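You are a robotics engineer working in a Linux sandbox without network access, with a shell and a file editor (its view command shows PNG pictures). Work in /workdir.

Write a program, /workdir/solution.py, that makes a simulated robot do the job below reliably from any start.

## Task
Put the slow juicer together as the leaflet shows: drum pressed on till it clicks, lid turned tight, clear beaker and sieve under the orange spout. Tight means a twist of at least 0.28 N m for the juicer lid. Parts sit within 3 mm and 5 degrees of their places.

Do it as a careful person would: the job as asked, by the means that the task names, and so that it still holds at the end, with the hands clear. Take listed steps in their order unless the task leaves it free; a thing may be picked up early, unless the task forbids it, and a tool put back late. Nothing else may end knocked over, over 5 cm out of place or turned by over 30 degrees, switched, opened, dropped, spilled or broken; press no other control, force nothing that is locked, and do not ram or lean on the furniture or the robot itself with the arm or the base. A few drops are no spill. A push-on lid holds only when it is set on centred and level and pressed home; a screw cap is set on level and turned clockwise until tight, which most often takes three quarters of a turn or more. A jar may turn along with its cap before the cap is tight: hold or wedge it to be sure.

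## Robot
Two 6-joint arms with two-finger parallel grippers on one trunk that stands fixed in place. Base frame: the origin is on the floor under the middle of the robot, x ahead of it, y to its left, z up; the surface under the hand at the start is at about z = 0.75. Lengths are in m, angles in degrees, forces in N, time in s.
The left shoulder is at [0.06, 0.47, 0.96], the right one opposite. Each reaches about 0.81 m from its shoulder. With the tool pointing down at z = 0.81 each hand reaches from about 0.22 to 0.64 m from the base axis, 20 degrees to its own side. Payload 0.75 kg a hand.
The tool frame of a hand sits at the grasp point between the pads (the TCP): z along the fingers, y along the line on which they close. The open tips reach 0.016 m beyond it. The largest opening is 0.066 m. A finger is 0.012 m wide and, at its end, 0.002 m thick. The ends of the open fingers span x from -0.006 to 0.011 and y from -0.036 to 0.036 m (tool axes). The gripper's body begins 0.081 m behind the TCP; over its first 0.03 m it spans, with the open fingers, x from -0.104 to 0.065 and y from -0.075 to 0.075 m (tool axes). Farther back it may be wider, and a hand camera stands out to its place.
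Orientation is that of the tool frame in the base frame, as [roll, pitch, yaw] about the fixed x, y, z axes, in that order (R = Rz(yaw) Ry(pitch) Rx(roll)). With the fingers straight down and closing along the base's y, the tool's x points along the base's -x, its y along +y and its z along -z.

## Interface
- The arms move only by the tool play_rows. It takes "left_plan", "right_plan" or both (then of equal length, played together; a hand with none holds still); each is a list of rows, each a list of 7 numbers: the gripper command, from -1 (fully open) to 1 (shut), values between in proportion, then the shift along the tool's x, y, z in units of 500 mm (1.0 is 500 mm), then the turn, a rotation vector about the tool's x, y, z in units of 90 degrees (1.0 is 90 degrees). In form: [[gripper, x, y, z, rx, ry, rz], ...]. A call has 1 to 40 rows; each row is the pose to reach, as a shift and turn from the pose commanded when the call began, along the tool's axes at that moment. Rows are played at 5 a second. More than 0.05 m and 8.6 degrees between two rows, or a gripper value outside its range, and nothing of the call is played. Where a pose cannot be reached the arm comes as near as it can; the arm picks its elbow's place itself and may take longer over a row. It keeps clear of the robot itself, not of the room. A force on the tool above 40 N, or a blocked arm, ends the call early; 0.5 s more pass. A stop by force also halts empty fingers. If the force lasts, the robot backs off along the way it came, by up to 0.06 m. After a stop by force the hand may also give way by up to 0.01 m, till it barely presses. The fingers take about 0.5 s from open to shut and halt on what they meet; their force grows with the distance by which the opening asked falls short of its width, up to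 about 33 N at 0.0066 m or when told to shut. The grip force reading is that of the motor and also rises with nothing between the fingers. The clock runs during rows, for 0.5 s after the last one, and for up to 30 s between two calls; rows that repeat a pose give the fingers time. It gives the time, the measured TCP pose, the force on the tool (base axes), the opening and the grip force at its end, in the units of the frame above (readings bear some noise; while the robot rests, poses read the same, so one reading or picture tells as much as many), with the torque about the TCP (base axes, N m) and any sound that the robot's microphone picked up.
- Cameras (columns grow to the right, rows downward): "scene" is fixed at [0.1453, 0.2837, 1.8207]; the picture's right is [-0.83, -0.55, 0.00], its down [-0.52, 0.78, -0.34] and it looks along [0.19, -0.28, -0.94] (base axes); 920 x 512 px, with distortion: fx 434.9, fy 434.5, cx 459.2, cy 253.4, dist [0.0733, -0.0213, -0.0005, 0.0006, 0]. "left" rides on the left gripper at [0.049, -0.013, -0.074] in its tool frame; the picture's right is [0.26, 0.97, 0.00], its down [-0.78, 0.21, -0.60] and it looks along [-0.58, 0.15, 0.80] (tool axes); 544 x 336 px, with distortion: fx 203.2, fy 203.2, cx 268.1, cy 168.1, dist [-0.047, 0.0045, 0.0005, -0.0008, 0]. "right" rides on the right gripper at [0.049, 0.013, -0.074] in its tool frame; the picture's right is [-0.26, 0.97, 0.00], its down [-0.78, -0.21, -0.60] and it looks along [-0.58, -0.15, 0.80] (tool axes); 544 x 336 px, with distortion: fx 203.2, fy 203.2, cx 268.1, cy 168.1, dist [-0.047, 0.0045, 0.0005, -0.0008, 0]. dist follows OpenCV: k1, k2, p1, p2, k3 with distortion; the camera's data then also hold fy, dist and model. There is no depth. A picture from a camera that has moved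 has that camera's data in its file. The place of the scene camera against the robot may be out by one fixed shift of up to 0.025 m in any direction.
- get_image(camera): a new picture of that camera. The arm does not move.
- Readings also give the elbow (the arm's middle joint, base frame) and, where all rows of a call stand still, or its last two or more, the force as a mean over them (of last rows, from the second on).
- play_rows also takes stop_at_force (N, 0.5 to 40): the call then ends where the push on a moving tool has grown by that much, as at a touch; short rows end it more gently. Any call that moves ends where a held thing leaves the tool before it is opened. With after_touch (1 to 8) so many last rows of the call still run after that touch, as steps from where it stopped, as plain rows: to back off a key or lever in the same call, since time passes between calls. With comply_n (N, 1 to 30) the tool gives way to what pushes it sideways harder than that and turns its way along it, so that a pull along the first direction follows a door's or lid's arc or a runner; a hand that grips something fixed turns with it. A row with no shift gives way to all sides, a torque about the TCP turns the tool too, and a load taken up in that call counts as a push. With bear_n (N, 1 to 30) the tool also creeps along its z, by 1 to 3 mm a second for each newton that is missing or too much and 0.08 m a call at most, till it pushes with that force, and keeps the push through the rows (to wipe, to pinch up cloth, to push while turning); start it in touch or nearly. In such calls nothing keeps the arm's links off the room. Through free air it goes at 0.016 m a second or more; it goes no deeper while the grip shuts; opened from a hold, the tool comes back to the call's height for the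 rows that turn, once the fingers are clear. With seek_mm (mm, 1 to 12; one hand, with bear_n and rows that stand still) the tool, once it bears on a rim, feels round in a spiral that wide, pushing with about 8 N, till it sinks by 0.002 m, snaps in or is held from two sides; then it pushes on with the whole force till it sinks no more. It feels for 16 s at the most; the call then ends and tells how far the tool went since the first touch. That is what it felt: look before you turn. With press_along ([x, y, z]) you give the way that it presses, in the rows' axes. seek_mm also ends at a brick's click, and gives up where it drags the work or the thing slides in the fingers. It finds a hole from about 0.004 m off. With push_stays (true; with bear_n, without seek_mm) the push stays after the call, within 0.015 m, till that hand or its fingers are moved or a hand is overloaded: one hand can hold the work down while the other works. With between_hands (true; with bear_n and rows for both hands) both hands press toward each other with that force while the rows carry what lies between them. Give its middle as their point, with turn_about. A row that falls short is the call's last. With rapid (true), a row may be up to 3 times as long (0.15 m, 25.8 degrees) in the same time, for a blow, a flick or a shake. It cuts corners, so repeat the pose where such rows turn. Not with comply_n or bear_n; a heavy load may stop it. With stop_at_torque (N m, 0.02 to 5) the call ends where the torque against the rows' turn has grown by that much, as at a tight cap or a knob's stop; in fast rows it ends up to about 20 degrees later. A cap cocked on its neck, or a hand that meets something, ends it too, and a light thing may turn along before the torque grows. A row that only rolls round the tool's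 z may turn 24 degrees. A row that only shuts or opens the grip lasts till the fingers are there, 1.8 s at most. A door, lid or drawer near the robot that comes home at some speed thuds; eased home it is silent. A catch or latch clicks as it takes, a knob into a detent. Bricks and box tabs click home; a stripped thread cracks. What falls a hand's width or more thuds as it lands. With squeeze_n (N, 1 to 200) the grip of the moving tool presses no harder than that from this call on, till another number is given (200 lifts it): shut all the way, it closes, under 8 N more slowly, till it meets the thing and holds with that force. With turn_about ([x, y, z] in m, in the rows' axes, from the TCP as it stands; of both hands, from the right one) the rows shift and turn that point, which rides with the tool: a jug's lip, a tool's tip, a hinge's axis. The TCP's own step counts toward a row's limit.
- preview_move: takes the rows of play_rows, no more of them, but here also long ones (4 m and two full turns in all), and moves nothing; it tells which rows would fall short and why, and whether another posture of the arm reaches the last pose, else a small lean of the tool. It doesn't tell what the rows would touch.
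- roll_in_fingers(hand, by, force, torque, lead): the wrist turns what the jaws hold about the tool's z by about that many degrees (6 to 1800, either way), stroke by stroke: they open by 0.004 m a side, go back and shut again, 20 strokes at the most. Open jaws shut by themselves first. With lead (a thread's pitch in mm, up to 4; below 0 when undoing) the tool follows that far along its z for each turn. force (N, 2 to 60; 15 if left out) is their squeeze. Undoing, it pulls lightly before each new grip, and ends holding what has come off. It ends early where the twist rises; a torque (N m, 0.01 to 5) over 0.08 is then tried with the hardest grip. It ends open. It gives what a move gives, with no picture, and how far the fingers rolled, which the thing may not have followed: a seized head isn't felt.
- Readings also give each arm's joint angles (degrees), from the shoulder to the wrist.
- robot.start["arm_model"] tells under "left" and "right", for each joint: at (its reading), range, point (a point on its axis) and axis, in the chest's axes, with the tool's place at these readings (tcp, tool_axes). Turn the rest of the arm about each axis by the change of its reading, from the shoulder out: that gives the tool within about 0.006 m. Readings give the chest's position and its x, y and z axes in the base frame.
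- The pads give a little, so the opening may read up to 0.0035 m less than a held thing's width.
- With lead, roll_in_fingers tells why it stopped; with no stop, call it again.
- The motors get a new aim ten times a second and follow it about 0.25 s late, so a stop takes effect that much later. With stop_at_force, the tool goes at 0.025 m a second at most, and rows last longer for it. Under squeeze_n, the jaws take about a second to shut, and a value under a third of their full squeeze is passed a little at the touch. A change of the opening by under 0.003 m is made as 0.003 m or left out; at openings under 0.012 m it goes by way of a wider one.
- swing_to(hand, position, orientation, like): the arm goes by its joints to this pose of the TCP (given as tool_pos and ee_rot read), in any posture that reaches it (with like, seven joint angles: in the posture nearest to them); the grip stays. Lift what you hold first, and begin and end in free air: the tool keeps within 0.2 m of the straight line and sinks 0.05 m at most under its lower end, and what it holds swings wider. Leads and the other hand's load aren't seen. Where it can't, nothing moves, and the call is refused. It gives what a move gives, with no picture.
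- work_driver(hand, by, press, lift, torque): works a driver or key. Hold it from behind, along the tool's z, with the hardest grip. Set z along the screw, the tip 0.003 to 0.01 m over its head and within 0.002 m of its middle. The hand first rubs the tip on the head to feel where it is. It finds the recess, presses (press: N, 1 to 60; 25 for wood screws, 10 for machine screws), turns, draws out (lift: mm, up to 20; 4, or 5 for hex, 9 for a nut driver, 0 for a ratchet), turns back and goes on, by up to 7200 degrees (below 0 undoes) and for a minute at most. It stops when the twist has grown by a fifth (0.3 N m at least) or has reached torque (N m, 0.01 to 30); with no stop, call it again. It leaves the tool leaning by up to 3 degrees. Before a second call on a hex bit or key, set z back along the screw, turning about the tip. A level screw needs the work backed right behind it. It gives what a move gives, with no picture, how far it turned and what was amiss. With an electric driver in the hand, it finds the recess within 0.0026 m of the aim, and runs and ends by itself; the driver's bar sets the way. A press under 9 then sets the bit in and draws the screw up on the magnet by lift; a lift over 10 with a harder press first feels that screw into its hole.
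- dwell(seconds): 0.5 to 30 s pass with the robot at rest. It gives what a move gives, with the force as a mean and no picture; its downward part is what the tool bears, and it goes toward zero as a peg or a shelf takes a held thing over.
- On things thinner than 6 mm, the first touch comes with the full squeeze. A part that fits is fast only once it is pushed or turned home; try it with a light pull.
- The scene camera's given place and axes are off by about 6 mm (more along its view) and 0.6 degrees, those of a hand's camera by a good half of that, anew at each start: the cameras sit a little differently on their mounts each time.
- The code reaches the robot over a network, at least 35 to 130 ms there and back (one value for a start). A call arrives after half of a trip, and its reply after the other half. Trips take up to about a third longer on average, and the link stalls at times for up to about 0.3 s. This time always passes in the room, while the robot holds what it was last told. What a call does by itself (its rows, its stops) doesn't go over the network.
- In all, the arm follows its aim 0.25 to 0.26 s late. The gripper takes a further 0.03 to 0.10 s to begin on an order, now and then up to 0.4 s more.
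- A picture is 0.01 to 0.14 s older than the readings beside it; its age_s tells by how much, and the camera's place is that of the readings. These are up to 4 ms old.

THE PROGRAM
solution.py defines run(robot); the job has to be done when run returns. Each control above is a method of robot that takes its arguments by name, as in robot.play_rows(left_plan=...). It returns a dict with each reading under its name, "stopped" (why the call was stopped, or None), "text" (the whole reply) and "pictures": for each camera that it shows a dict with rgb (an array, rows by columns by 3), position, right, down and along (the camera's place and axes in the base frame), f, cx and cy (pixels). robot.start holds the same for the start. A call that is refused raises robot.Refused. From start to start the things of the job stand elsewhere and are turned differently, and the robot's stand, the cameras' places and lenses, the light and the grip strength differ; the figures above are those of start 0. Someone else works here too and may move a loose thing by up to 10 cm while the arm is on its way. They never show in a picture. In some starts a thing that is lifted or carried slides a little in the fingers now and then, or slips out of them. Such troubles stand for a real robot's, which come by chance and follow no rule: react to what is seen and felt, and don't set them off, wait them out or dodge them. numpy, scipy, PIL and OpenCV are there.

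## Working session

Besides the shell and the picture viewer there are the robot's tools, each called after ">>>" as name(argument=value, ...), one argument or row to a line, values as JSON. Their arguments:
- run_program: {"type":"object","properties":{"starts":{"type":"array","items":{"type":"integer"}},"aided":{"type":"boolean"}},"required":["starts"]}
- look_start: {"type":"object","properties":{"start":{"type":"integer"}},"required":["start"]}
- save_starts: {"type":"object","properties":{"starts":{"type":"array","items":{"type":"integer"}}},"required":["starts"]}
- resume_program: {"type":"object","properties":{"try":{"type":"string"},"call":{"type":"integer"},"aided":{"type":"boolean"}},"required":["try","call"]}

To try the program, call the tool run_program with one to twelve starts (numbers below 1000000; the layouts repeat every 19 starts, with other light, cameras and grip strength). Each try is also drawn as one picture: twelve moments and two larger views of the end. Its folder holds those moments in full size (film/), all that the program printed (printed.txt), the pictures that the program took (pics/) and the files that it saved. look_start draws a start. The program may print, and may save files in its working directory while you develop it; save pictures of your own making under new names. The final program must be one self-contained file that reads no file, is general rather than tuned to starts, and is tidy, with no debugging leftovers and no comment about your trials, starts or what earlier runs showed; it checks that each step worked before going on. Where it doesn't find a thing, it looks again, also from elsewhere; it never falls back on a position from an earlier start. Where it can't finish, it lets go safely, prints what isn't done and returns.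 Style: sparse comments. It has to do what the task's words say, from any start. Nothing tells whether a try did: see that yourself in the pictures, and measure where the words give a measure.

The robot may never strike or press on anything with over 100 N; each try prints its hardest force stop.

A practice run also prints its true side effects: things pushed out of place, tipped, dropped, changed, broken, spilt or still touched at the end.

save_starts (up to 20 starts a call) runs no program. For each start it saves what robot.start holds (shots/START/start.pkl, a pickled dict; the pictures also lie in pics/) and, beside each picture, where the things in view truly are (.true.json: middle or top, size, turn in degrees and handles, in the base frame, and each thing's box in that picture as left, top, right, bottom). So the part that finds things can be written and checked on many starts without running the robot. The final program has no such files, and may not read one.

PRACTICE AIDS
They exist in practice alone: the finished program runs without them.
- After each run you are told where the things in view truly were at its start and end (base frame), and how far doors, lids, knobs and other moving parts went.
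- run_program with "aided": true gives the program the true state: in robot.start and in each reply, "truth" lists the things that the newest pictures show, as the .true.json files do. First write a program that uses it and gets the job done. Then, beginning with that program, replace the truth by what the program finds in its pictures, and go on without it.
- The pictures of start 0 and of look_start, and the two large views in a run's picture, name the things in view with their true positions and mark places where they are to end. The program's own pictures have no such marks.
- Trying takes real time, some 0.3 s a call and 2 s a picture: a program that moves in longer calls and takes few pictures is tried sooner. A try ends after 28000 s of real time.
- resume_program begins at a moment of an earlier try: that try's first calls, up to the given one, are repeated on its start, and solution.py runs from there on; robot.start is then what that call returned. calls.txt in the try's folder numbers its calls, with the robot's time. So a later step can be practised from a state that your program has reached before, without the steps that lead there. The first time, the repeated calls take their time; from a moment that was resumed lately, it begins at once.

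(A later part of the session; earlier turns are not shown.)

```bash
cd /workdir; ls; wc -l src/*; cat src/80_job.py
```

```text
pics
runs
shots
solution.py
src
src_v018
src_v021
src_v037
src_v038
src_v040
src_v045
start0
tools
view
   87 src/10_geometry.py
  106 src/20_shape.py
   53 src/25_parts.py
   71 src/30_view.py
  140 src/40_belief.py
  244 src/50_arm.py
   32 src/60_room.py
   84 src/70_search.py
  108 src/75_things.py
  636 src/80_job.py
 1561 total


# ---------------------------------------------------------------- the job

class Job:
    # Doubts about a part: it is where it was; it has shifted; it has tipped.
    STANDING = spread(.5, .3, .2, 1), spread(7, .3, .2, 8), spread(5, 5, 9, 4)
    HELD = spread(.4, .4, .5, .5), spread(3, 3, 5, 4), spread(5, 9, 10, 6)
    SEATED = spread(.3, .3, .3, .3), spread(3, 5, 5, 4), spread(5, 12, 12, 8)

    def __init__(self, robot):
        self.robot, self.belief = robot, Belief()
        self.arms = [Arm(robot, self.belief, name) for name in ('left', 'right')]
        self.trays, self.base, self.parts = juicer(self.belief)
        self.drum, self.seal, self.auger, self.lid = (self.parts[k] for k in (3, 4, 7, 8))
        self.things = [*self.trays, self.base, *self.parts]
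        self.turned = 0

    # ---- moving

    def other(self, arm):
        return self.arms[arm is self.arms[0]]

    def nearer(self, point):
        return min(self.arms, key=lambda arm: norm(arm.shoulder - point))

    def posts(self, *without):
        """What stands about, with the table and the clutter behind the trays."""
        posts = [t.posts() for t in self.things if t.T is not None and t not in without]
        for x, y, _ in (tray.place for tray in self.trays if tray.T is not None):
            posts += [[(x + .18, y + dy, .06, TABLE + .11), (x + .24, y + dy, .06, TABLE + .27)] for dy in (-.16, -.08, 0, .08, .16)]
        return np.vstack([*posts, [(0, 0, 9, TABLE - 5 * MM)]])

    def cloud(self, arm):
        points = hand_cloud(arm.width)
        return np.vstack([points, apply(arm.load.T, arm.load.cloud())]) if arm.load else points

    def travel(self, arm, goal):
        """Goes to the goal, over whatever stands in the way."""
        start, cloud, posts = arm.pose, self.cloud(arm), self.posts(arm.load)
        end, routes = arm.angles(goal), []
        if end is None:
            raise Trouble(f'the {arm.name} arm cannot reach')
        for height in min(start[2, 3], goal[2, 3]) + np.arange(0, .31, .025):
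            tops = [arm.within_reach(shifted(T, max(height - T[2, 3], 0) * UP)) for T in (start, goal)]
            corners = [arm.joints.q, arm.angles(tops[0], arm.joints.q), arm.angles(tops[1], end), end]
            if any(q is None for q in corners):
                continue
            room = min(gaps(apply(arm.pose_at(q), cloud), posts).min() for q in np.linspace(*corners[1:3], 20))
            routes.append((room, corners))
            if room > .025:
                break
        if not routes:
            raise Trouble(f'the {arm.name} arm finds no way')
        corners, path = max(routes, key=first)[1], []
        for a, b, pace in zip(corners, corners[1:], (.018, .028, .018)):
            d = gap(chain(a)[0], chain(b)[0])
            if norm(b - a) > .05:
                path += list(np.linspace(a, b, int(max(norm(d[:3]), norm(d[3:]) * .3) / pace) + 2)[1:])
        if path and not arm.follow(path):
            raise Trouble(f'the {arm.name} arm was held up')
        if not arm.synced:
            arm.jump(end)

    def vantage(self, arm, point, distance, slope, swing=0):
        """A pose from which the hand's camera sees the point just under the fingertips."""
        options, cloud, posts = [], hand_cloud(OPEN), self.posts()
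        for more in range(0, 40, 5):
            for farther in np.arange(0, .13, .03):
                for aside in range(-60, 61, 15):
                    R = pointing(arm.heading(point) + swing + aside, slope + more - 23)
                    ray = R @ [-np.sin(17 * DEG), arm.side * .06, np.cos(17 * DEG)]
                    T = pose(point - ray * (distance + farther) - R @ arm.camera.T[:3, 3], R)
                    options.append(((more / 15) ** 2 + (farther / .05) ** 2 + (aside / 30) ** 2, T))
        best = np.inf, None
        for cost, T in sorted(options, key=first):
            if cost < best[0]:
                cost += strain(arm.angles(T)) + 20 * crowding(apply(T, cloud), posts, .035)
                best = min(best, (cost, T), key=first)
        if best[1] is None:
            raise Trouble(f'the {arm.name} arm finds no place to look from')
        return best[1]

    def park(self, arm):
        if norm(arm.rest() - arm.joints.q) > 5:
            self.travel(arm, arm.pose_at(arm.rest()))

    def use(self, arm):
        self.park(self.other(arm))
        return arm

    # ---- seeing

    def assembly(self):
        return [self.base, *(part for part in self.parts if part.fitted)]

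    def see(self, arm, thing, doubts, least, amid=False, margin=.05):
        """Fits the thing under each doubt about its pose in turn, keeps the best fit, and tells whether the share
        least of its edges was found. With amid, the assembly is fitted along with it and has to show."""
        assembly = self.assembly() if amid else []
        things = [thing, *(other for other in assembly if other is not thing)]
        view, start, trials = arm.look(), self.belief.state(), []
        for k, doubt in enumerate(doubts):
            self.belief.restore(start)
            self.belief.loosen(thing, doubt)
            shares = self.belief.fit(view, arm.camera, things)
            trials.append((shares[0] - margin * k, dict(zip(things, shares)), self.belief.state()))
        merit, shares, state = max(trials, key=first)
        astray = amid and max(map(shares.get, assembly)) < (.26 if thing is self.lid else .4)
        self.belief.restore(state if merit > least and not astray else start)
        if astray:
            raise Astray
        return merit > least

    def chart(self, arm):
        view = arm.look()
        self.belief.fit(view, arm.camera, arm.fingers, .3)
        return Chart(view, [(finger.shape, finger.world()) for finger in arm.fingers])

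    def locate(self, thing):
        """Finds a tray or the base on its stretch of the table, looking from one place after the other."""
        y = dict(zip((*self.trays, self.base), (.33, -.33, 0)))[thing]
        places, turns = grid((.2, y - .25), (.75, y + .25), TABLE, 4 * MM), [turn('z', a) for a in range(-45, 46, 3)]
        things, slope = (self.assembly(), 45) if thing is self.base else ([thing], 15)
        for x, aside, steeper in ((.45, -.01, 0), (.52, .07, 10), (.37, -.08, 5), (.45, .01, 15)):
            point = np.array([x, y + aside, TABLE])
            arm = min(self.arms, key=lambda arm: (bool(arm.load), norm(arm.shoulder - point)))
            self.use(arm).opening = OPEN
            self.travel(arm, self.vantage(arm, point, .45, slope + steeper))
            chart = self.chart(arm)
            trials = [(thing.plain, self.belief.state())]
            for _, T in candidates([chart], thing, places, turns, 3):
                self.belief.put(thing, T, spread(25, .5, .1, 5))
                share = self.belief.fit(chart.view, arm.camera, things)[0]
                trials.append((share - 2 * norm(thing.place - T[:3, 3]), self.belief.state()))
                self.belief.restore(trials[0][1])
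            merit, state = max(trials, key=first)
            self.belief.restore(state)
            if merit > thing.plain:
                return
        raise Trouble(f'the {thing.name} was not found')

    def floor(self, places):
        """The places, each at the height of what bears it."""
        places = places * [1, 1, 0] + TABLE * UP
        for thing, size, height in ((self.trays[0], TRAY_FLOOR, 4), (self.trays[1], TRAY_FLOOR, 4), (self.base, (.06, .135), 12)):
            places[(abs(apply(inv(thing.world()), places)[:, :2]) < size).all(1), 2] += height * MM
        return places

    def survey(self, arm, middle, size):
        """Looks for the missing parts about a point, from three sides. Gives (score, part, pose, against what)."""
        mark, charts = min((*self.trays, self.base), key=lambda thing: norm(thing.place - middle)), []
        self.use(arm).opening = OPEN
        for aside, distance, slope, swing in ((0, .31, 15, 0), (.05, .27, 35, 15), (-.05, .27, 40, -35)):
            self.travel(arm, self.vantage(arm, middle + [-.02, arm.side * aside, .02], distance, slope, arm.side * swing))
            chart = self.chart(arm)
            self.belief.fit(chart.view, arm.camera, [mark], .22)
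            charts.append((chart, inv(mark.world()) @ chart.view.T))
        for chart, T in charts:
            chart.view.T = mark.world() @ T
        places, found = self.floor(grid(middle[:2] - size, middle[:2] + size, 0)), []
        for part in self.missing():
            for turns, height in part.postures():
                found += [(score, part, inv(mark.world()) @ T, mark)
                          for score, T in candidates([chart for chart, _ in charts], part, places + height * UP, turns)]
        return found

    def adopt(self, found):
        """Takes the best sighting of each missing part; where something else is thought to stand, only a clear one."""
        for score, part, T, mark in sorted(found, key=first, reverse=True):
            taken = np.vstack([t.posts()[0] for t in (self.base, *self.parts) if t.T is not None])
            middle = part.height / 2 * UP
            room = norm(taken[:, :2] - apply(mark.world() @ T, middle)[:2], axis=1) - taken[:, 2]
            if part.T is None and score > (.27 if room.min() > 0 else .4):
                part.pivot = pose(middle, T[:3, :3].T)
                self.belief.put(part, T, spread(2.5, .7, .3, 4), mark)
                self.belief.attach(part, None)

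    def missing(self):
        return [part for part in self.parts if part.T is None]

    def find_all(self):
        for arm in self.arms:
            arm.jump(arm.rest())
        for thing in (*self.trays, self.base):
            self.locate(thing)
        self.adopt([item for arm, tray in zip(self.arms, self.trays) for item in self.survey(arm, tray.place, (.115, .16))])

    def seek(self, part):
        """Looks for a part where it last was, then all about the trays and the base."""
        spots = [] if part.last is None else [np.array([*part.last[:2], TABLE])]
        spots += [thing.place + [0, dy, 0] for thing in (*self.trays, self.base) for dy in (-.09, .09)]
        for spot in spots:
            self.adopt(self.survey(self.nearer(spot), spot, (.17, .17)))
            if part.T is not None:
                return
        raise Trouble('it was not found')

    def orient(self, part):
        """Looks across the spouts of a keyed part to tell how it is turned."""
        arm = self.use(self.nearer(part.place))
        arm.opening, swing = OPEN, (bearing(part.world()[:3, 0]) - arm.heading(part.place) + 90) % 180 - 90
        self.travel(arm, self.vantage(arm, part.place, .25, 25, swing))
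        self.see(arm, part, self.STANDING, part.plain)
        turns = [part.world()[:3, :3] @ turn('z', angle) for angle in range(-40, 41)]
        for _, T in candidates([self.chart(arm)], part, part.place[None], turns, 1):
            part.T = T

    # ---- the base

    def view_base(self, arm):
        self.use(arm).opening = OPEN
        for slope, swing in ((45, 0), (55, -30)):
            self.travel(arm, self.vantage(arm, self.base.place + .06 * UP, .22, slope, arm.side * swing))
            if not self.see(arm, self.base, (spread(1, .1, .05, .5), spread(10, .1, .05, 6)), self.base.plain - .05, amid=True):
                raise Astray

    def pull(self, arm, goal):
        """Pinches the front of the base's collar and slides the base to the goal."""
        base, options = self.base, []
        for swing in range(60, 91, 5):
            for tilt in range(30, 66, 5):
                R = pointing(bearing(base.world()[:3, 0]) - arm.side * swing, tilt)
                T = pose(.107 * UP - arm.side * .0457 * R[:, 1] - R @ PINCH, R)
                cost = sum(strain(arm.angles(shifted(T, p))) for p in (base.place + .02 * UP, goal))
                options.append((3 * cost + (90 - swing) / 25 + (tilt - 30) / 25, T))
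        hold = min(options, key=first)[1]
        arm.opening = 24 * MM
        self.travel(arm, drawn_back(shifted(hold, base.place), .045))
        self.see(arm, base, (spread(.5, .1, .05, .3), spread(8, .1, .05, 5)), .4, amid=True)
        arm.glide(shifted(hold, base.place), pace=.006)
        arm.settle(shifted(hold, base.place), 1.5 * MM, 3)
        arm.grip(0, 5)
        self.belief.attach(base, arm.hand)
        start, way, lead = shifted(arm.pose, 3 * MM * UP), goal - base.place, np.zeros(3)
        shares = [0, 0, 0, *np.linspace(0, 1, int(norm(way) / .025) + 2), 1]
        for before, share in zip(shares, shares[1:]):
            path = [arm.angles(shifted(start, s * way + lead), arm.joints.q) for s in np.linspace(before, share, 5)[[1, 2, 3, 4, 4]]]
            if arm.width < 2 * MM or lean(base.world()) > 8 or any(q is None for q in path):
                break
            if not arm.play([q + arm.lag.lead(q, 0) for q in path]):
                break
            lead = np.clip(lead + (start[:3, 3] + share * way - arm.pose[:3, 3]) * [.6, .6, 1.2], -.03, .03)
            self.see(arm, base, [spread(1, 1, 1, 1)], .3)
        self.belief.attach(base, None)
        arm.glide(shifted(arm.pose, -3 * MM * UP), free=False)
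        arm.grip(24 * MM)
        self.belief.put(base, level(base.world(), TABLE), spread(4, .3, .1, 3))
        arm.glide(arm.within_reach(drawn_back(arm.pose, .05)))

    def bring_base(self):
        """Draws the base, while it is bare, forward between the trays, till both hands can work over it."""
        for _ in range(7):
            try:
                arm = self.nearer(self.base.place)
                self.view_base(arm)
                middle = np.mean([tray.place for tray in self.trays], axis=0)
                easy = arm.shoulder[0] + np.sqrt(max(.565 ** 2 - (abs(arm.shoulder[1]) + abs(middle[1])) ** 2, .25 ** 2))
                goal = np.array([max(middle[0] - .035, easy), middle[1], TABLE])
                if self.base.place[0] < goal[0] + .018 or self.parts[0].fitted:
                    return self.view_base(self.other(arm))
                self.pull(arm, goal)
            except Trouble as trouble:
                print(f'Base: {trouble}; looking again.')
                self.belief.P *= 2
                self.locate(self.base)
        raise Trouble('the base could not be brought within reach')

    # ---- holding

    def stance(self, arm, part, T, tilt, side, lift, headings, posts):
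        """The cost of holding the part at T with each heading."""
        costs, cloud = [], hand_cloud(part.opening)
        for heading in headings:
            hand = part.grasp(T, heading, tilt, side)
            cost = max(strain(arm.angles(hand)), strain(arm.angles(shifted(hand, lift * UP))))
< truncated lines 304-346 >
...(self.choose(a, part), a) for a in self.arms), key=first)
        if cost == np.inf:
            part.lose()
            raise Trouble('it is out of reach')
        part.heading = None if part.keyed else goal_heading

        def grasp(back=0.0):
            return drawn_back(part.grasp(part.world(), heading, tilt, side), back)

        def approach(back):
            """Looks from there, and again for as long as the part is not where it was thought to be."""
            for _ in range(3):
                if norm(gap(arm.pose, grasp(back))[:3]) > 4 * MM:
                    arm.glide(grasp(back))
                before = part.place
                if not self.see(arm, part, self.STANDING, part.plain - lenience):
                    break
                if norm(part.place - before) < 5 * MM:
                    return
            part.lose()
            raise Trouble('it is not where it was')

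        self.use(arm).opening = OPEN
        self.travel(arm, grasp(.075))
        approach(.075)
        arm.opening = part.opening
        clearance = (part.height - part.hold + 14 * MM) / np.cos(tilt * DEG)
        approach(clearance)
        arm.settle(grasp(clearance - 3 * MM), 1 * MM, 3)
        arm.glide(grasp(), pace=.005)
        arm.settle(grasp(), 1 * MM, 3)
        self.close(arm, part)
        arm.load, stood = part, part.world()
        self.belief.attach(part, arm.hand)
        part.pivot = pose(apply(inv(part.T), PINCH))
        arm.glide(arm.within_reach(shifted(arm.pose, .025 * UP)), pace=.005)
        self.belief.loosen(part, spread(.7, .7, 2, 3))
        self.watch(arm, amid=False)
        if apply(inv(part.T), PINCH)[2] > part.hold + 2.7 * MM + lenience / 20:
            arm.glide(shifted(arm.pose, stood[:3, 3] - part.place), pace=.005, free=False)
            self.leave(arm, part)
            raise Trouble('it slid in the fingers and has been set back')
        return arm

    def watch(self, arm, amid=True):
        """Sees how the part lies in the fingers, and against the assembly."""
        if arm.load is self.seal:
            self.seal.shape = Squashed(SEAL, self.seal.T[1, :3], arm.width / (34 * MM))
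        if not self.see(arm, arm.load, self.HELD, .3, amid):
            raise Trouble('it is not seen in the fingers')

    def put_down(self, arm):
        """Stands what the hand holds on a free spot of its tray."""
        part, tray = arm.load, self.trays[self.arms.index(arm)]
        self.see(arm, part, self.HELD, part.plain)
        cloud, posts, options = self.cloud(arm), self.posts(part), []
        for spot in apply(tray.world(), grid((-.06, -.1), (.061, .101), 4 * MM, .02)):
            for swing in range(-150, 151, 25):
                T = self.carrying(arm, pose(spot), arm.heading(spot) + swing)
                beyond = (abs(apply(inv(tray.world()) @ T @ part.T, part.cloud())[:, :2]) > TRAY_FLOOR).mean()
                options.append((strain(arm.angles(T)) + 10 * crowding(apply(T, cloud), posts, .03) + 30 * beyond + abs(swing) / 100, T))
        T = min(options, key=first)[1]
        self.travel(arm, arm.within_reach(shifted(T, .03 * UP)))
        arm.glide(shifted(T, 3 * MM * UP), pace=.005, free=False)
        self.open(arm, part.opening)
        arm.glide(arm.within_reach(drawn_back(arm.pose, part.height - part.hold + .03)), pace=.006)
        part.lose()

    # ---- fitting

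    def over_seat(self, arm, height):
        return self.carrying(arm, arm.load.goal(height), arm.load.heading)

    def deepest(self, arm):
        """How near to its seat a part that is held inside the drum comes before the fingers meet the rim."""
        cloud = hand_cloud(arm.load.width + 6 * MM)
        for height in np.arange(2, 40) * MM:
            points = apply(inv(self.drum.world()) @ self.over_seat(arm, height), cloud)
            if (norm(points[points[:, 2] < self.drum.height + 3 * MM, :2], axis=1) < 40.5 * MM).all():
                break
        return height

    def lower(self, arm, part):
        """Carries the part over its seat and brings it down; where it catches, it is lifted and aimed anew."""
        self.belief.loosen(self.base, spread(.7, .05, .02, .4))
        self.travel(arm, arm.within_reach(drawn_back(self.over_seat(arm, part.entry + .012), .02)))
        self.watch(arm)
        end = self.deepest(arm) if part is self.seal else part.rest + part.drop
        start = max(part.gate, end) + 5 * MM
        if part.entry > start:
            arm.glide(self.over_seat(arm, part.entry + .008), pace=.006)
            self.watch(arm)
            arm.settle(self.over_seat(arm, part.entry + .004), 1.2 * MM, 3)
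        for _ in range(4):
            self.descend(arm, start)
            self.watch(arm)
            arm.settle(self.over_seat(arm, start - 1 * MM), .7 * MM, 4)
            if not self.descend(arm, end):
                self.wiggle(arm)
                self.descend(arm, end)
            self.watch(arm)
            _, above, leaning = part.offset()
            if above < max(end, part.rest) + 3 * MM and leaning < 5:
                break
            start = max(above, end) + 6 * MM
        else:
            if above > min(part.gate + 3 * MM, part.entry - 4 * MM):
                raise Trouble('it catches on its way down')
            return
        if part.drop > 0:
            arm.settle(self.over_seat(arm, end), .9 * MM, 5)

    def descend(self, arm, end):
        """Goes to a height over the seat in short steps, and tells whether the part got there."""
        part = arm.load
        start = part.offset()[1]
        for height in np.linspace(start, end, int(abs(start - end) / .007) + 2)[1:]:
            arm.glide(self.over_seat(arm, height), pace=.003, free=height > part.gate + 3 * MM)
            if part.offset()[1] > height + 4.5 * MM:
                break
        return part.offset()[1] < max(end, part.rest) + 2.5 * MM

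    def wiggle(self, arm):
        """Bears lightly on whatever the part has caught on, while circling and twisting it."""
        part, path = arm.load, []
        height = part.offset()[1] - 3 * MM
        axis, hand = part.goal(height), self.over_seat(arm, height)
        for k in range(17):
            aside = turn('z', 45 * k)[:, 0] * min(1 + k / 5, 3, 16 - k) * MM
            path.append(axis @ pose(aside, turn('z', 0 if part.keyed else 7 * np.sin(k / 8 * np.pi))) @ inv(axis) @ hand)
        arm.glide(*path, pace=.006, free=False)

    def leave(self, arm, part):
        self.open(arm, part.width + (9 if part is self.seal else 14) * MM)
        part.lose()
        arm.glide(arm.within_reach(drawn_back(arm.pose, part.height - part.hold + .03)), pace=.006)
        arm.grip(OPEN, 2)

    def seated(self, arm, part, swings, lenience):
        """Whether the part is seen to sit in its place: from where the hand is (None), or from these sides.
        If it does not, it is left where it was seen, or lost."""
        seen = None
        for swing in swings:
            if swing is not None:
                self.use(arm).opening = OPEN
                self.travel(arm, self.vantage(arm, apply(part.goal(), part.height / 2 * UP), .17, 35, arm.side * swing))
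            self.belief.put(part, pose(part.seat + part.rest * UP), spread(1, .7, .7, 2), part.host)
            if self.see(arm, part, self.SEATED, part.plain - .04 - lenience, amid=True, margin=.1):
                if part.sits():
                    return True
                seen = part.T
            part.T = seen
        if seen is not None:
            self.belief.attach(part, None)
        return False

    def press(self, part, opening, contact, forces=()):
        """Comes down on the top of a part in its seat, with the fingers' point that lies contact beyond the TCP,
        and pushes with one force after the other till it clicks."""
        arm = self.use(self.nearer(self.base.place))

        def at(height, tilt):
            R = pointing(arm.heading(self.base.place), tilt)
            return pose(part.goal(part.height + height)[:3, 3] - R @ [PINCH[0], 0, contact], R)

        tilt = min(range(5, 26, 5), key=lambda t: strain(arm.angles(at(.03, t))) + t / 40)
        arm.opening = opening
        self.travel(arm, arm.within_reach(at(.055, tilt)))
        self.see(arm, self.base, [spread(.5, .05, .02, .3)], .3, amid=True)
        arm.settle(at(.026, tilt), 1.2 * MM)
        arm.glide(at(0, tilt), pace=.003, free=False)
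        q = arm.joints.q
        for force in forces:
            if self.clicked() or not arm.push(-force * UP, q) or arm.force[2] > 37:
                break
        arm.glide(at(.02, tilt), arm.within_reach(at(.05, tilt)), pace=.006, free=False)

    def clicked(self):
        return any(arm.snaps for arm in self.arms)

    def click(self):
        """Wedges the open fingers into the drum's mouth and pushes it home."""
        self.press(self.drum, OPEN, 0, range(15, 71, 5))
        if not self.clicked():
            raise Trouble('it did not click')

    def screw(self):
        """Turns the lid clockwise, stroke by stroke, till the twist is well over what is asked."""
        lid, options = self.lid, []
        for arm in self.arms:
            for tilt in range(35, 56, 5):
                headings = [h for h in arm.heading(lid.place) + np.arange(-45, 46, 5)
                            if strain(arm.angles(lid.grasp(lid.goal(), h, tilt, 0))) < 1]
                options.append((len(headings) - tilt / 5 - 30 * norm(arm.pose[:3, 3] - lid.place), arm, tilt, headings))
        _, arm, tilt, headings = max(options, key=first)
        if len(headings) < 4:
            raise Trouble('it is out of reach')
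        self.use(arm).opening = OPEN
        self.travel(arm, arm.within_reach(drawn_back(lid.grasp(lid.world(), headings[-1], tilt, 0), .05)))
        while self.turned < 720:
            self.see(arm, lid, [spread(.3, 1, .3, .3)], .3, amid=True)
            arm.glide(lid.grasp(lid.world(), headings[-1], tilt, 0), pace=.006)
            arm.settle(lid.grasp(lid.world(), headings[-1], tilt, 0), 1 * MM, 3)
            self.close(arm, lid)
            start = arm.pose
            twist = self.stroke(arm, headings[-1] - headings[0])
            if twist and self.turned < 45:
                arm.glide(start, pace=.004, free=False)
                arm.load, lid.fitted, self.turned = lid, False, 0
                self.belief.attach(lid, arm.hand)
                raise Trouble('it jams')
            arm.glide(arm.pose, free=False)
            self.open(arm, OPEN)
            if twist:
                arm.glide(arm.within_reach(drawn_back(arm.pose, .05)), pace=.006)
                self.belief.put(lid, pose(lid.seat), spread(.4, .7, .4, 1), lid.host)
                return print(f'The lid is tight: {twist:.2f} N m after {self.turned:.0f} degrees.')
            arm.glide(*(lid.grasp(lid.world(), h, tilt, 0) for h in headings[::2]), pace=.02)
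        raise Trouble('it does not come tight')

    def stroke(self, arm, span):
        """Turns the gripped lid by up to span, in smaller steps as it stiffens; gives the twist if it came tight."""
        axis, twists, angle = pose(self.lid.place), [0, 0], 0
        hold = inv(axis) @ arm.pose
        while angle < span - 2:
            pace = min(7.5 if twists[-1] < .24 else 3.5, span - angle)
            axis[2, 3] = arm.pose[2, 3] - hold[2, 3] - 2 * MM
            path = [arm.angles(axis @ pose(R=turn('z', -angle - share * pace)) @ hold, arm.joints.q) for share in (.4, .8, 1, 1, 1)]
            if any(q is None for q in path):
                break
            way = np.sign(path[-1] - path[0]) * (abs(path[-1] - path[0]) > pace / 40)
            if not arm.play([q + arm.lag.lead(q, way) for q in path]):
                raise Trouble('the turn was cut short')
            angle, self.turned = angle + pace, self.turned + pace
            twists.append((arm.torque + np.cross(arm.pose[:3, 3] - axis[:3, 3], arm.force))[2])
            if twists[-1] > .7 or min(twists[-3:]) > .52:
                return twists[-1]
        return None

    # ---- the whole

    def set_in(self, part, lenience):
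        if part.by_seat():
            if part is self.seal:
                self.press(part, 23 * MM, PINCH[2])
            if self.seated(self.nearer(self.base.place), part, (0, -40), lenience):
                return
        if part.T is None:
            self.seek(part)
        if fallen(part.world()):
            self.put_down(self.fetch(part, lenience))
            raise Trouble('it lay on its side and has been stood up')
        if part.keyed and part.last is not None:
            self.orient(part)
        arm = self.fetch(part, lenience)
        self.lower(arm, part)
        self.leave(arm, part)
        if not self.seated(arm, part, (None, -40), lenience):
            raise Trouble('it does not sit in its place')

    def recover(self, trouble):
        """Frees the hands after a trouble, and finds the base anew if it has been moved."""
        for arm in self.arms:
            if not arm.load and arm.opening < OPEN:
                self.open(arm, arm.width + 14 * MM)
            if arm.pose[2, 3] < 1.05:
                arm.glide(arm.within_reach(shifted(drawn_back(arm.pose, 0 if arm.load else .03), .03 * UP)), pace=.006)
        if isinstance(trouble, Astray):
            self.locate(self.base)
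        for arm in self.arms:
            if arm.load:
                self.put_down(self.use(arm))
        if isinstance(trouble, Astray):
            self.bring_base()

    def mount(self, part):
        trouble = None
        for attempt in range(8):
            try:
                if trouble:
                    self.recover(trouble)
                if not part.fitted:
                    self.set_in(part, .02 * attempt)
                    part.fitted = True
                if part is self.drum:
                    self.click()
                if part is self.lid:
                    self.screw()
                return
            except (Trouble, self.robot.Refused) as error:
                trouble = error
                print(f'{part.name.capitalize()}: {trouble}.')
        part.fitted = False
        raise Trouble(f'the {part.name} could not be fitted')

    def work(self):
        self.find_all()
        self.bring_base()
        for part in self.parts:
            self.mount(part)

    def withdraw(self):
        """Puts down what is held and takes the hands clear."""
        for action, argument in ((self.recover, None), *((self.park, arm) for arm in self.arms)):
            try:
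                action(argument)
            except Exception as trouble:
                print(f'While withdrawing: {trouble}.')


def run(robot):
    job = Job(robot)
    try:
        job.work()
        print('The juicer is put together.')
    except Exception as trouble:
        print(f'Stopped: {trouble}. Not fitted: ' + ', '.join(part.name for part in job.parts if not part.fitted) + '.')
    job.withdraw()
```

```bash
cd /workdir; ls runs | tail -30
```

```text
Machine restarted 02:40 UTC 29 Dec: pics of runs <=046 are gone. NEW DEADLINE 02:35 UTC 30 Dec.
tools/rp.py replays production pictures; sub() needs the .py suffix.
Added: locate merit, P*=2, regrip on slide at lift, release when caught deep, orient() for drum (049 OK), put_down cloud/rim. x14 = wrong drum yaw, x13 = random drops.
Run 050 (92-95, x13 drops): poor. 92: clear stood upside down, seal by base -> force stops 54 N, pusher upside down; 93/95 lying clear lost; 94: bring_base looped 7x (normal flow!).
041_start75
041_start76
041_start77
041_start78
041_start79
042_start73
043_start73
044_start73
045_start80
045_start81
045_start82
045_start83
045_start84
045_start85
045_start86
045_start87
045_start88
045_start89
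045_start90
045_start91
046_start81
046_start82
046_start84
046_start89
048_start89
049_start84
050_start92
050_start93
050_start94
050_start95
```

```bash
cd /workdir; sed -n 298,350p src/80_job.py; cat src/50_arm.py
```

```text
                i, j = (np.argmin(take + give),) * 2 if part.keyed else (np.argmin(take), np.argmin(give))
                options.append((take[i] + give[j] + (tilt - part.tilts[0]) / 15, tilt, side, headings[i] - twist, headings[j]))
        return min(options, key=first)

    def carrying(self, arm, T, heading=None):
        """The hand's pose that gives the held part the pose T, turned about its axis to suit a heading."""
        hand = T @ inv(arm.load.T)
        return hand if heading is None else T @ pose(R=turn('z', heading - facing(hand))) @ inv(arm.load.T)

    def close(self, arm, part):
        arm.grip(0, 6 if part.squeeze > 10 else 14, squeeze_n=part.squeeze)
        if not part.width - 8 * MM < arm.width < part.width + 3 * MM:
            raise Trouble('the fingers did not close on it')

    def open(self, arm, opening):
        if arm.load:
            self.belief.attach(arm.load, None)
        arm.load = None
        arm.grip(min(opening, OPEN), squeeze_n=200)

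    def fetch(self, part, lenience):
        (cost, tilt, side, heading, goal_heading), arm = min(((self.choose(a, part), a) for a in self.arms), key=first)
        if cost == np.inf:
            part.lose()
            raise Trouble('it is out of reach')
        part.heading = None if part.keyed else goal_heading

        def grasp(back=0.0):
            return drawn_back(part.grasp(part.world(), heading, tilt, side), back)

        def approach(back):
            """Looks from there, and again for as long as the part is not where it was thought to be."""
            for _ in range(3):
                if norm(gap(arm.pose, grasp(back))[:3]) > 4 * MM:
                    arm.glide(grasp(back))
                before = part.place
                if not self.see(arm, part, self.STANDING, part.plain - lenience):
                    break
                if norm(part.place - before) < 5 * MM:
                    return
            part.lose()
            raise Trouble('it is not where it was')

        self.use(arm).opening = OPEN
        self.travel(arm, grasp(.075))
        approach(.075)
        arm.opening = part.opening
        clearance = (part.height - part.hold + 14 * MM) / np.cos(tilt * DEG)
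        approach(clearance)
        arm.settle(grasp(clearance - 3 * MM), 1 * MM, 3)
        arm.glide(grasp(), pace=.005)
        arm.settle(grasp(), 1 * MM, 3)
        self.close(arm, part)


# ---------------------------------------------------------------- arms

UPPER, FORE, PALM = .3058, .3, .1997
CRANK = np.array([0, 11.23, -11.23, 0, 0, 0])
LIMITS = np.array([(-170, 170), (-88, 78), (-5, 160), (-165, 165), (-100, 120), (-165, 165)])
GIVE = np.array([.66, .24, .22, .8, 1.2, 2.3])  # degrees for each N m
OPEN = 66 * MM
PINCH = np.array([3.8, 0, 12]) * MM


class Trouble(Exception):
    """A step that did not work out."""


class Astray(Trouble):
    def __init__(self):
        super().__init__('the base is not where it was')


def chain(q):
    """The tool's pose in the shoulder's axes, and each joint's twist."""
    T, twists = np.eye(4), []
    for angle, axis, length in zip(q, 'zyyzyz', (0, UPPER, FORE, 0, 0, PALM)):
        way = T[:3, 'xyz'.index(axis)]
        twists.append(np.r_[np.cross(T[:3, 3], way), way])
        R = turn(axis, angle)
        T = T @ pose(R[:, 2] * length, R)
    return T, np.array(twists).T


def solve(T, near):
    """The joint angles, nearest to near, that give the tool this pose; None out of reach."""
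    wrist = T[:3, 3] - T[:3, 2] * PALM
    span = norm(wrist)
    if not .1 < span < UPPER + FORE - MM:
        return None
    heading, slope = bearing(wrist), np.arccos(wrist[2] / span) / DEG
    upper = slope - np.arccos((UPPER ** 2 + span ** 2 - FORE ** 2) / (2 * UPPER * span)) / DEG
    fore = slope + np.arccos((FORE ** 2 + span ** 2 - UPPER ** 2) / (2 * FORE * span)) / DEG
    M = (turn('z', heading) @ turn('y', fore)).T @ T[:3, :3]
    options = [np.array([heading, upper, fore - upper, bearing(s * M[:2, 2]), s * np.arccos(np.clip(M[2, 2], -1, 1)) / DEG,
                         bearing(s * M[2, :2] * [-1, 1])]) for s in (1, -1)]
    return min(options, key=lambda q: norm(q - near))


def pointing(heading, tilt):
    """Tool axes with the fingers leaning from straight down toward a heading, the camera beneath them."""
    return turn('z', heading) @ turn('y', 180 - tilt)


class Joints(Frame):
    """The tool as the joint readings q place it; T holds the readings' offsets."""
    q = None

    def world(self):
        return self.parent.world() @ chain(self.q + self.T)[0]

    def sway(self, size):
        J = self.parent.sway(size)
        J[:, self.columns] += adjoint(self.parent.world()) @ chain(self.q + self.T)[1] * DEG
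        return J

    def correct(self, error):
        self.T = self.T + error


class Lag:
    """How far the command has to lead each soft joint: a filter on its sag and its friction."""

    def __init__(self):
        self.x = np.array([(0, .3), (-.85, .6), (-.5, .42), (0, .18), (-.1, .22), (0, .3)])
        self.doubt = np.array([(.06, .1), (.3, .2), (.25, .12), (.06, .05), (.12, .05), (.06, .06)])
        self.P = np.array([np.diag(d ** 2) for d in self.doubt])

    @staticmethod
    def terms(q, way):
        upper, fore = np.sin(q[1] * DEG), np.sin((q[1] + q[2]) * DEG)
        load = np.array([1, upper + .6 * fore + .05, .9 * fore + .1, 1, 1, 1])
        return np.c_[load, way * (.3 + .7 * abs(load))]

    def lead(self, q, way):
        return (self.terms(q, way) * self.x).sum(1)

    def age(self, degrees):
        self.P += np.array([np.diag(d ** 2) for d in self.doubt]) * min(.008 + degrees / 250, .3)

    def learn(self, q, way, error):
        for j, h in enumerate(self.terms(q, way)):
            if way[j]:
                gain = self.P[j] @ h / (h @ self.P[j] @ h + (.1, .15, .22, .25, .25, .25)[j] ** 2)
                self.x[j] += gain * np.clip(error[j], -1.5, 1.5)
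                self.P[j] -= np.outer(gain, h @ self.P[j])
        self.x[:, 1] = np.clip(self.x[:, 1], 0, 1.6)


class Arm:
    SLACK = spread(.6, .6, .15, .15)
    REACH = .592

    def __init__(self, robot, belief, name):
        self.robot, self.belief, self.name = robot, belief, name
        self.side = 1 if name == 'left' else -1
        start = robot.start
        self.shoulder = np.add(start['chest position'], start['arm_model'][name]['point'][1]).round(3)
        self.stand = Frame(belief, pose(self.shoulder), spread(3, 2, .6, .6))
        self.joints = Joints(belief, np.zeros(6), (1.5, 1.5, 1.5, 3.5, 3, 3.5), self.stand)
        self.hand = Frame(belief, np.eye(4), self.SLACK, self.joints)
        mount = inv(self.reading(start)) @ View(start['pictures'][name]).told
        self.camera = Frame(belief, mount, spread(2, 4, .22, .22), self.hand)
        self.fingers = [Frame(belief, np.eye(4), spread(.1, .1, .01, .01), self.hand, FINGERS[s]) for s in (1, -1)]
        self.signs = np.array([-self.side, 1, 1, -self.side, 1, -self.side])
        self.lag, self.opening, self.load, self.snaps = Lag(), OPEN, None, 0
        self.read(start)
        self.command, self.synced = self.joints.q, False

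    def reading(self, reply):
        R = Rotation.from_euler('xyz', reply[self.name + '_ee_rot'], degrees=True).as_matrix()
        return pose(reply[self.name + '_tool_pos'], R)

    def read(self, reply):
        rough = np.delete(reply[self.name + '_joint angles'], 2) * self.signs + CRANK
        q = solve(shifted(self.reading(reply), -self.shoulder), rough)
        q = rough if q is None or norm(q - rough) > 4 else q
        keep = 1.0 if self.joints.q is None else np.exp(-norm(q - self.joints.q) / 40)
        self.joints.q, self.hand.T = q, step(keep * gap(np.eye(4), self.hand.T))
        self.belief.loosen(self.hand, self.SLACK * np.sqrt(1 - keep ** 2), keep)
        self.width = reply[self.name + '_width']
        self.snaps += len(re.findall(r'heard:.*(snap|click)', reply['text']))
        self.force = np.array(reply[self.name + '_contact_force'])
        self.torque = np.array(reply[self.name + '_torque'])
        for finger, side in zip(self.fingers, (1, -1)):
            finger.T = pose((0, side * self.width / 2, 0))

    @property
    def pose(self):
        return self.hand.world()

    def heading(self, point):
        return bearing(point - self.shoulder)

    def angles(self, T, near=None):
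        """The readings at which the hand truly has this pose; None where it cannot."""
        near = self.joints.q * [1, 1, 1, .3, 1, .3] if near is None else near
        q = solve(inv(self.stand.world()) @ T @ inv(self.hand.T), near + self.joints.T)
        if q is None:
            return None
        q = q - self.joints.T
        return q if (q > LIMITS[:, 0]).all() and (q < LIMITS[:, 1]).all() else None

    def rest(self):
        return self.angles(pose([.26, self.side * .48, 1.1], pointing(0, 0)))

    def pose_at(self, q):
        return self.stand.world() @ chain(q + self.joints.T)[0] @ self.hand.T

    def within_reach(self, T):
        """The pose, drawn toward the shoulder as far as that is needed."""
        wrist = T[:3, 3] - T[:3, 2] * PALM - self.shoulder
        flat = np.hypot(*wrist[:2])
        return shifted(T, wrist * [1, 1, 0] * (min(np.sqrt(max(self.REACH ** 2 - wrist[2] ** 2, 0)), flat) / flat - 1))

    def jump(self, q):
        """Goes to joint readings by an absolute order, after which the command is known again."""
        q = q + self.lag.lead(q, 0)
        T = shifted(chain(q)[0], self.shoulder)
        self.read(self.robot.swing_to(
            hand=self.name, position=T[:3, 3].tolist(), like=np.insert((q - CRANK) * self.signs, 2, 0).tolist(),
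            orientation=Rotation.from_matrix(T[:3, :3]).as_euler('xyz', degrees=True).tolist()))
        self.command, self.synced = q, True

    def play(self, commands, **options):
        """Plays joint commands as rows, split where they are too long. False if the call was cut short."""
        path = [self.command]
        for q in commands:
            d = gap(chain(path[-1])[0], chain(q)[0])
            count = int(max(norm(d[:3]) / .036, norm(d[3:]) / DEG / 6, abs(q - path[-1]).max() / 9)) + 1
            path += list(np.linspace(path[-1], q, count + 1)[1:])
        grip = float(np.clip(1 - 2 * self.opening / OPEN, -1, 1))
        for k in range(1, len(path), 40):
            origin, part = chain(self.command)[0], path[k:k + 40]
            rows = [[grip, *(gap(origin, chain(q)[0]) / ([.5] * 3 + [np.pi / 2] * 3)).tolist()] for q in part]
            reply = self.robot.play_rows(**{self.name + '_plan': rows}, **options)
            self.read(reply)
            self.command = part[-1]
            cut = reply['stopped'] or 'now the measured' in reply['text'] or 'out of reach' in reply['text']
            if cut:
                self.command, self.synced = self.joints.q + self.lag.lead(self.joints.q, 0), False
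            if self.load and ('left the tool' in reply['text'] or self.width < self.load.width - 10 * MM):
                self.load.lose()
                self.load = None
                raise Trouble('it slipped out of the fingers')
            if cut:
                return False
        return True

    def follow(self, path, free=True, **options):
        """Goes through joint readings, leading each joint by what sag and friction hold it back."""
        start, end = self.joints.q, path[-1]
        moves = np.diff([start, *path], axis=0)
        ways = np.sign(moves) * (abs(moves) * len(path) > .04)
        commands = [q + self.lag.lead(q, way) for q, way in zip(path, ways)]
        done = self.play(commands + commands[-1:] * 2 + [end + self.lag.lead(end, 0)], **options)
        self.lag.age(norm((end - start)[:3]))
        if done and free and self.synced:
            self.lag.learn(end, ways[-1], end - self.joints.q)
        return done

    def glide(self, *goals, pace=.012, **options):
        """Moves the hand along straight lines, by pace a row."""
        path, T, q = [], self.pose, self.joints.q
        for goal in goals:
            d = gap(T, goal)
            count = int(max(norm(d[:3]), norm(d[3:]) * .2) / pace) + 1
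            for share in np.arange(1, count + 1) / count:
                q = self.angles(T @ step(d * share), q)
                if q is None:
                    raise Trouble(f'the {self.name} arm cannot reach')
                path.append(q)
            T = goal
        return self.follow(path, **options)

    def settle(self, goal, within=.6 * MM, tries=4):
        for _ in range(tries):
            miss = goal[:3, 3] - self.pose[:3, 3]
            if norm(miss * [1, 1, .5]) < within:
                break
            self.glide(goal, pace=.004)

    def push(self, force, q, rows=8, **options):
        """Leads the joints beyond the readings q by as much as makes the hand exert this force."""
        T, twists = chain(q)
        end = q + self.lag.lead(q, 0) + GIVE * (twists.T @ np.r_[force, np.cross(T[:3, 3], force)])
        return self.play([*np.linspace(self.command, end, rows + 1)[1:], end, end], **options)

    def grip(self, opening, rows=4, **options):
        self.opening = opening
        self.play([self.command] * rows, **options)

    def look(self):
        view = View(self.robot.get_image(camera=self.name)['pictures'][self.name])
        view.T = self.camera.world()
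        return view
```

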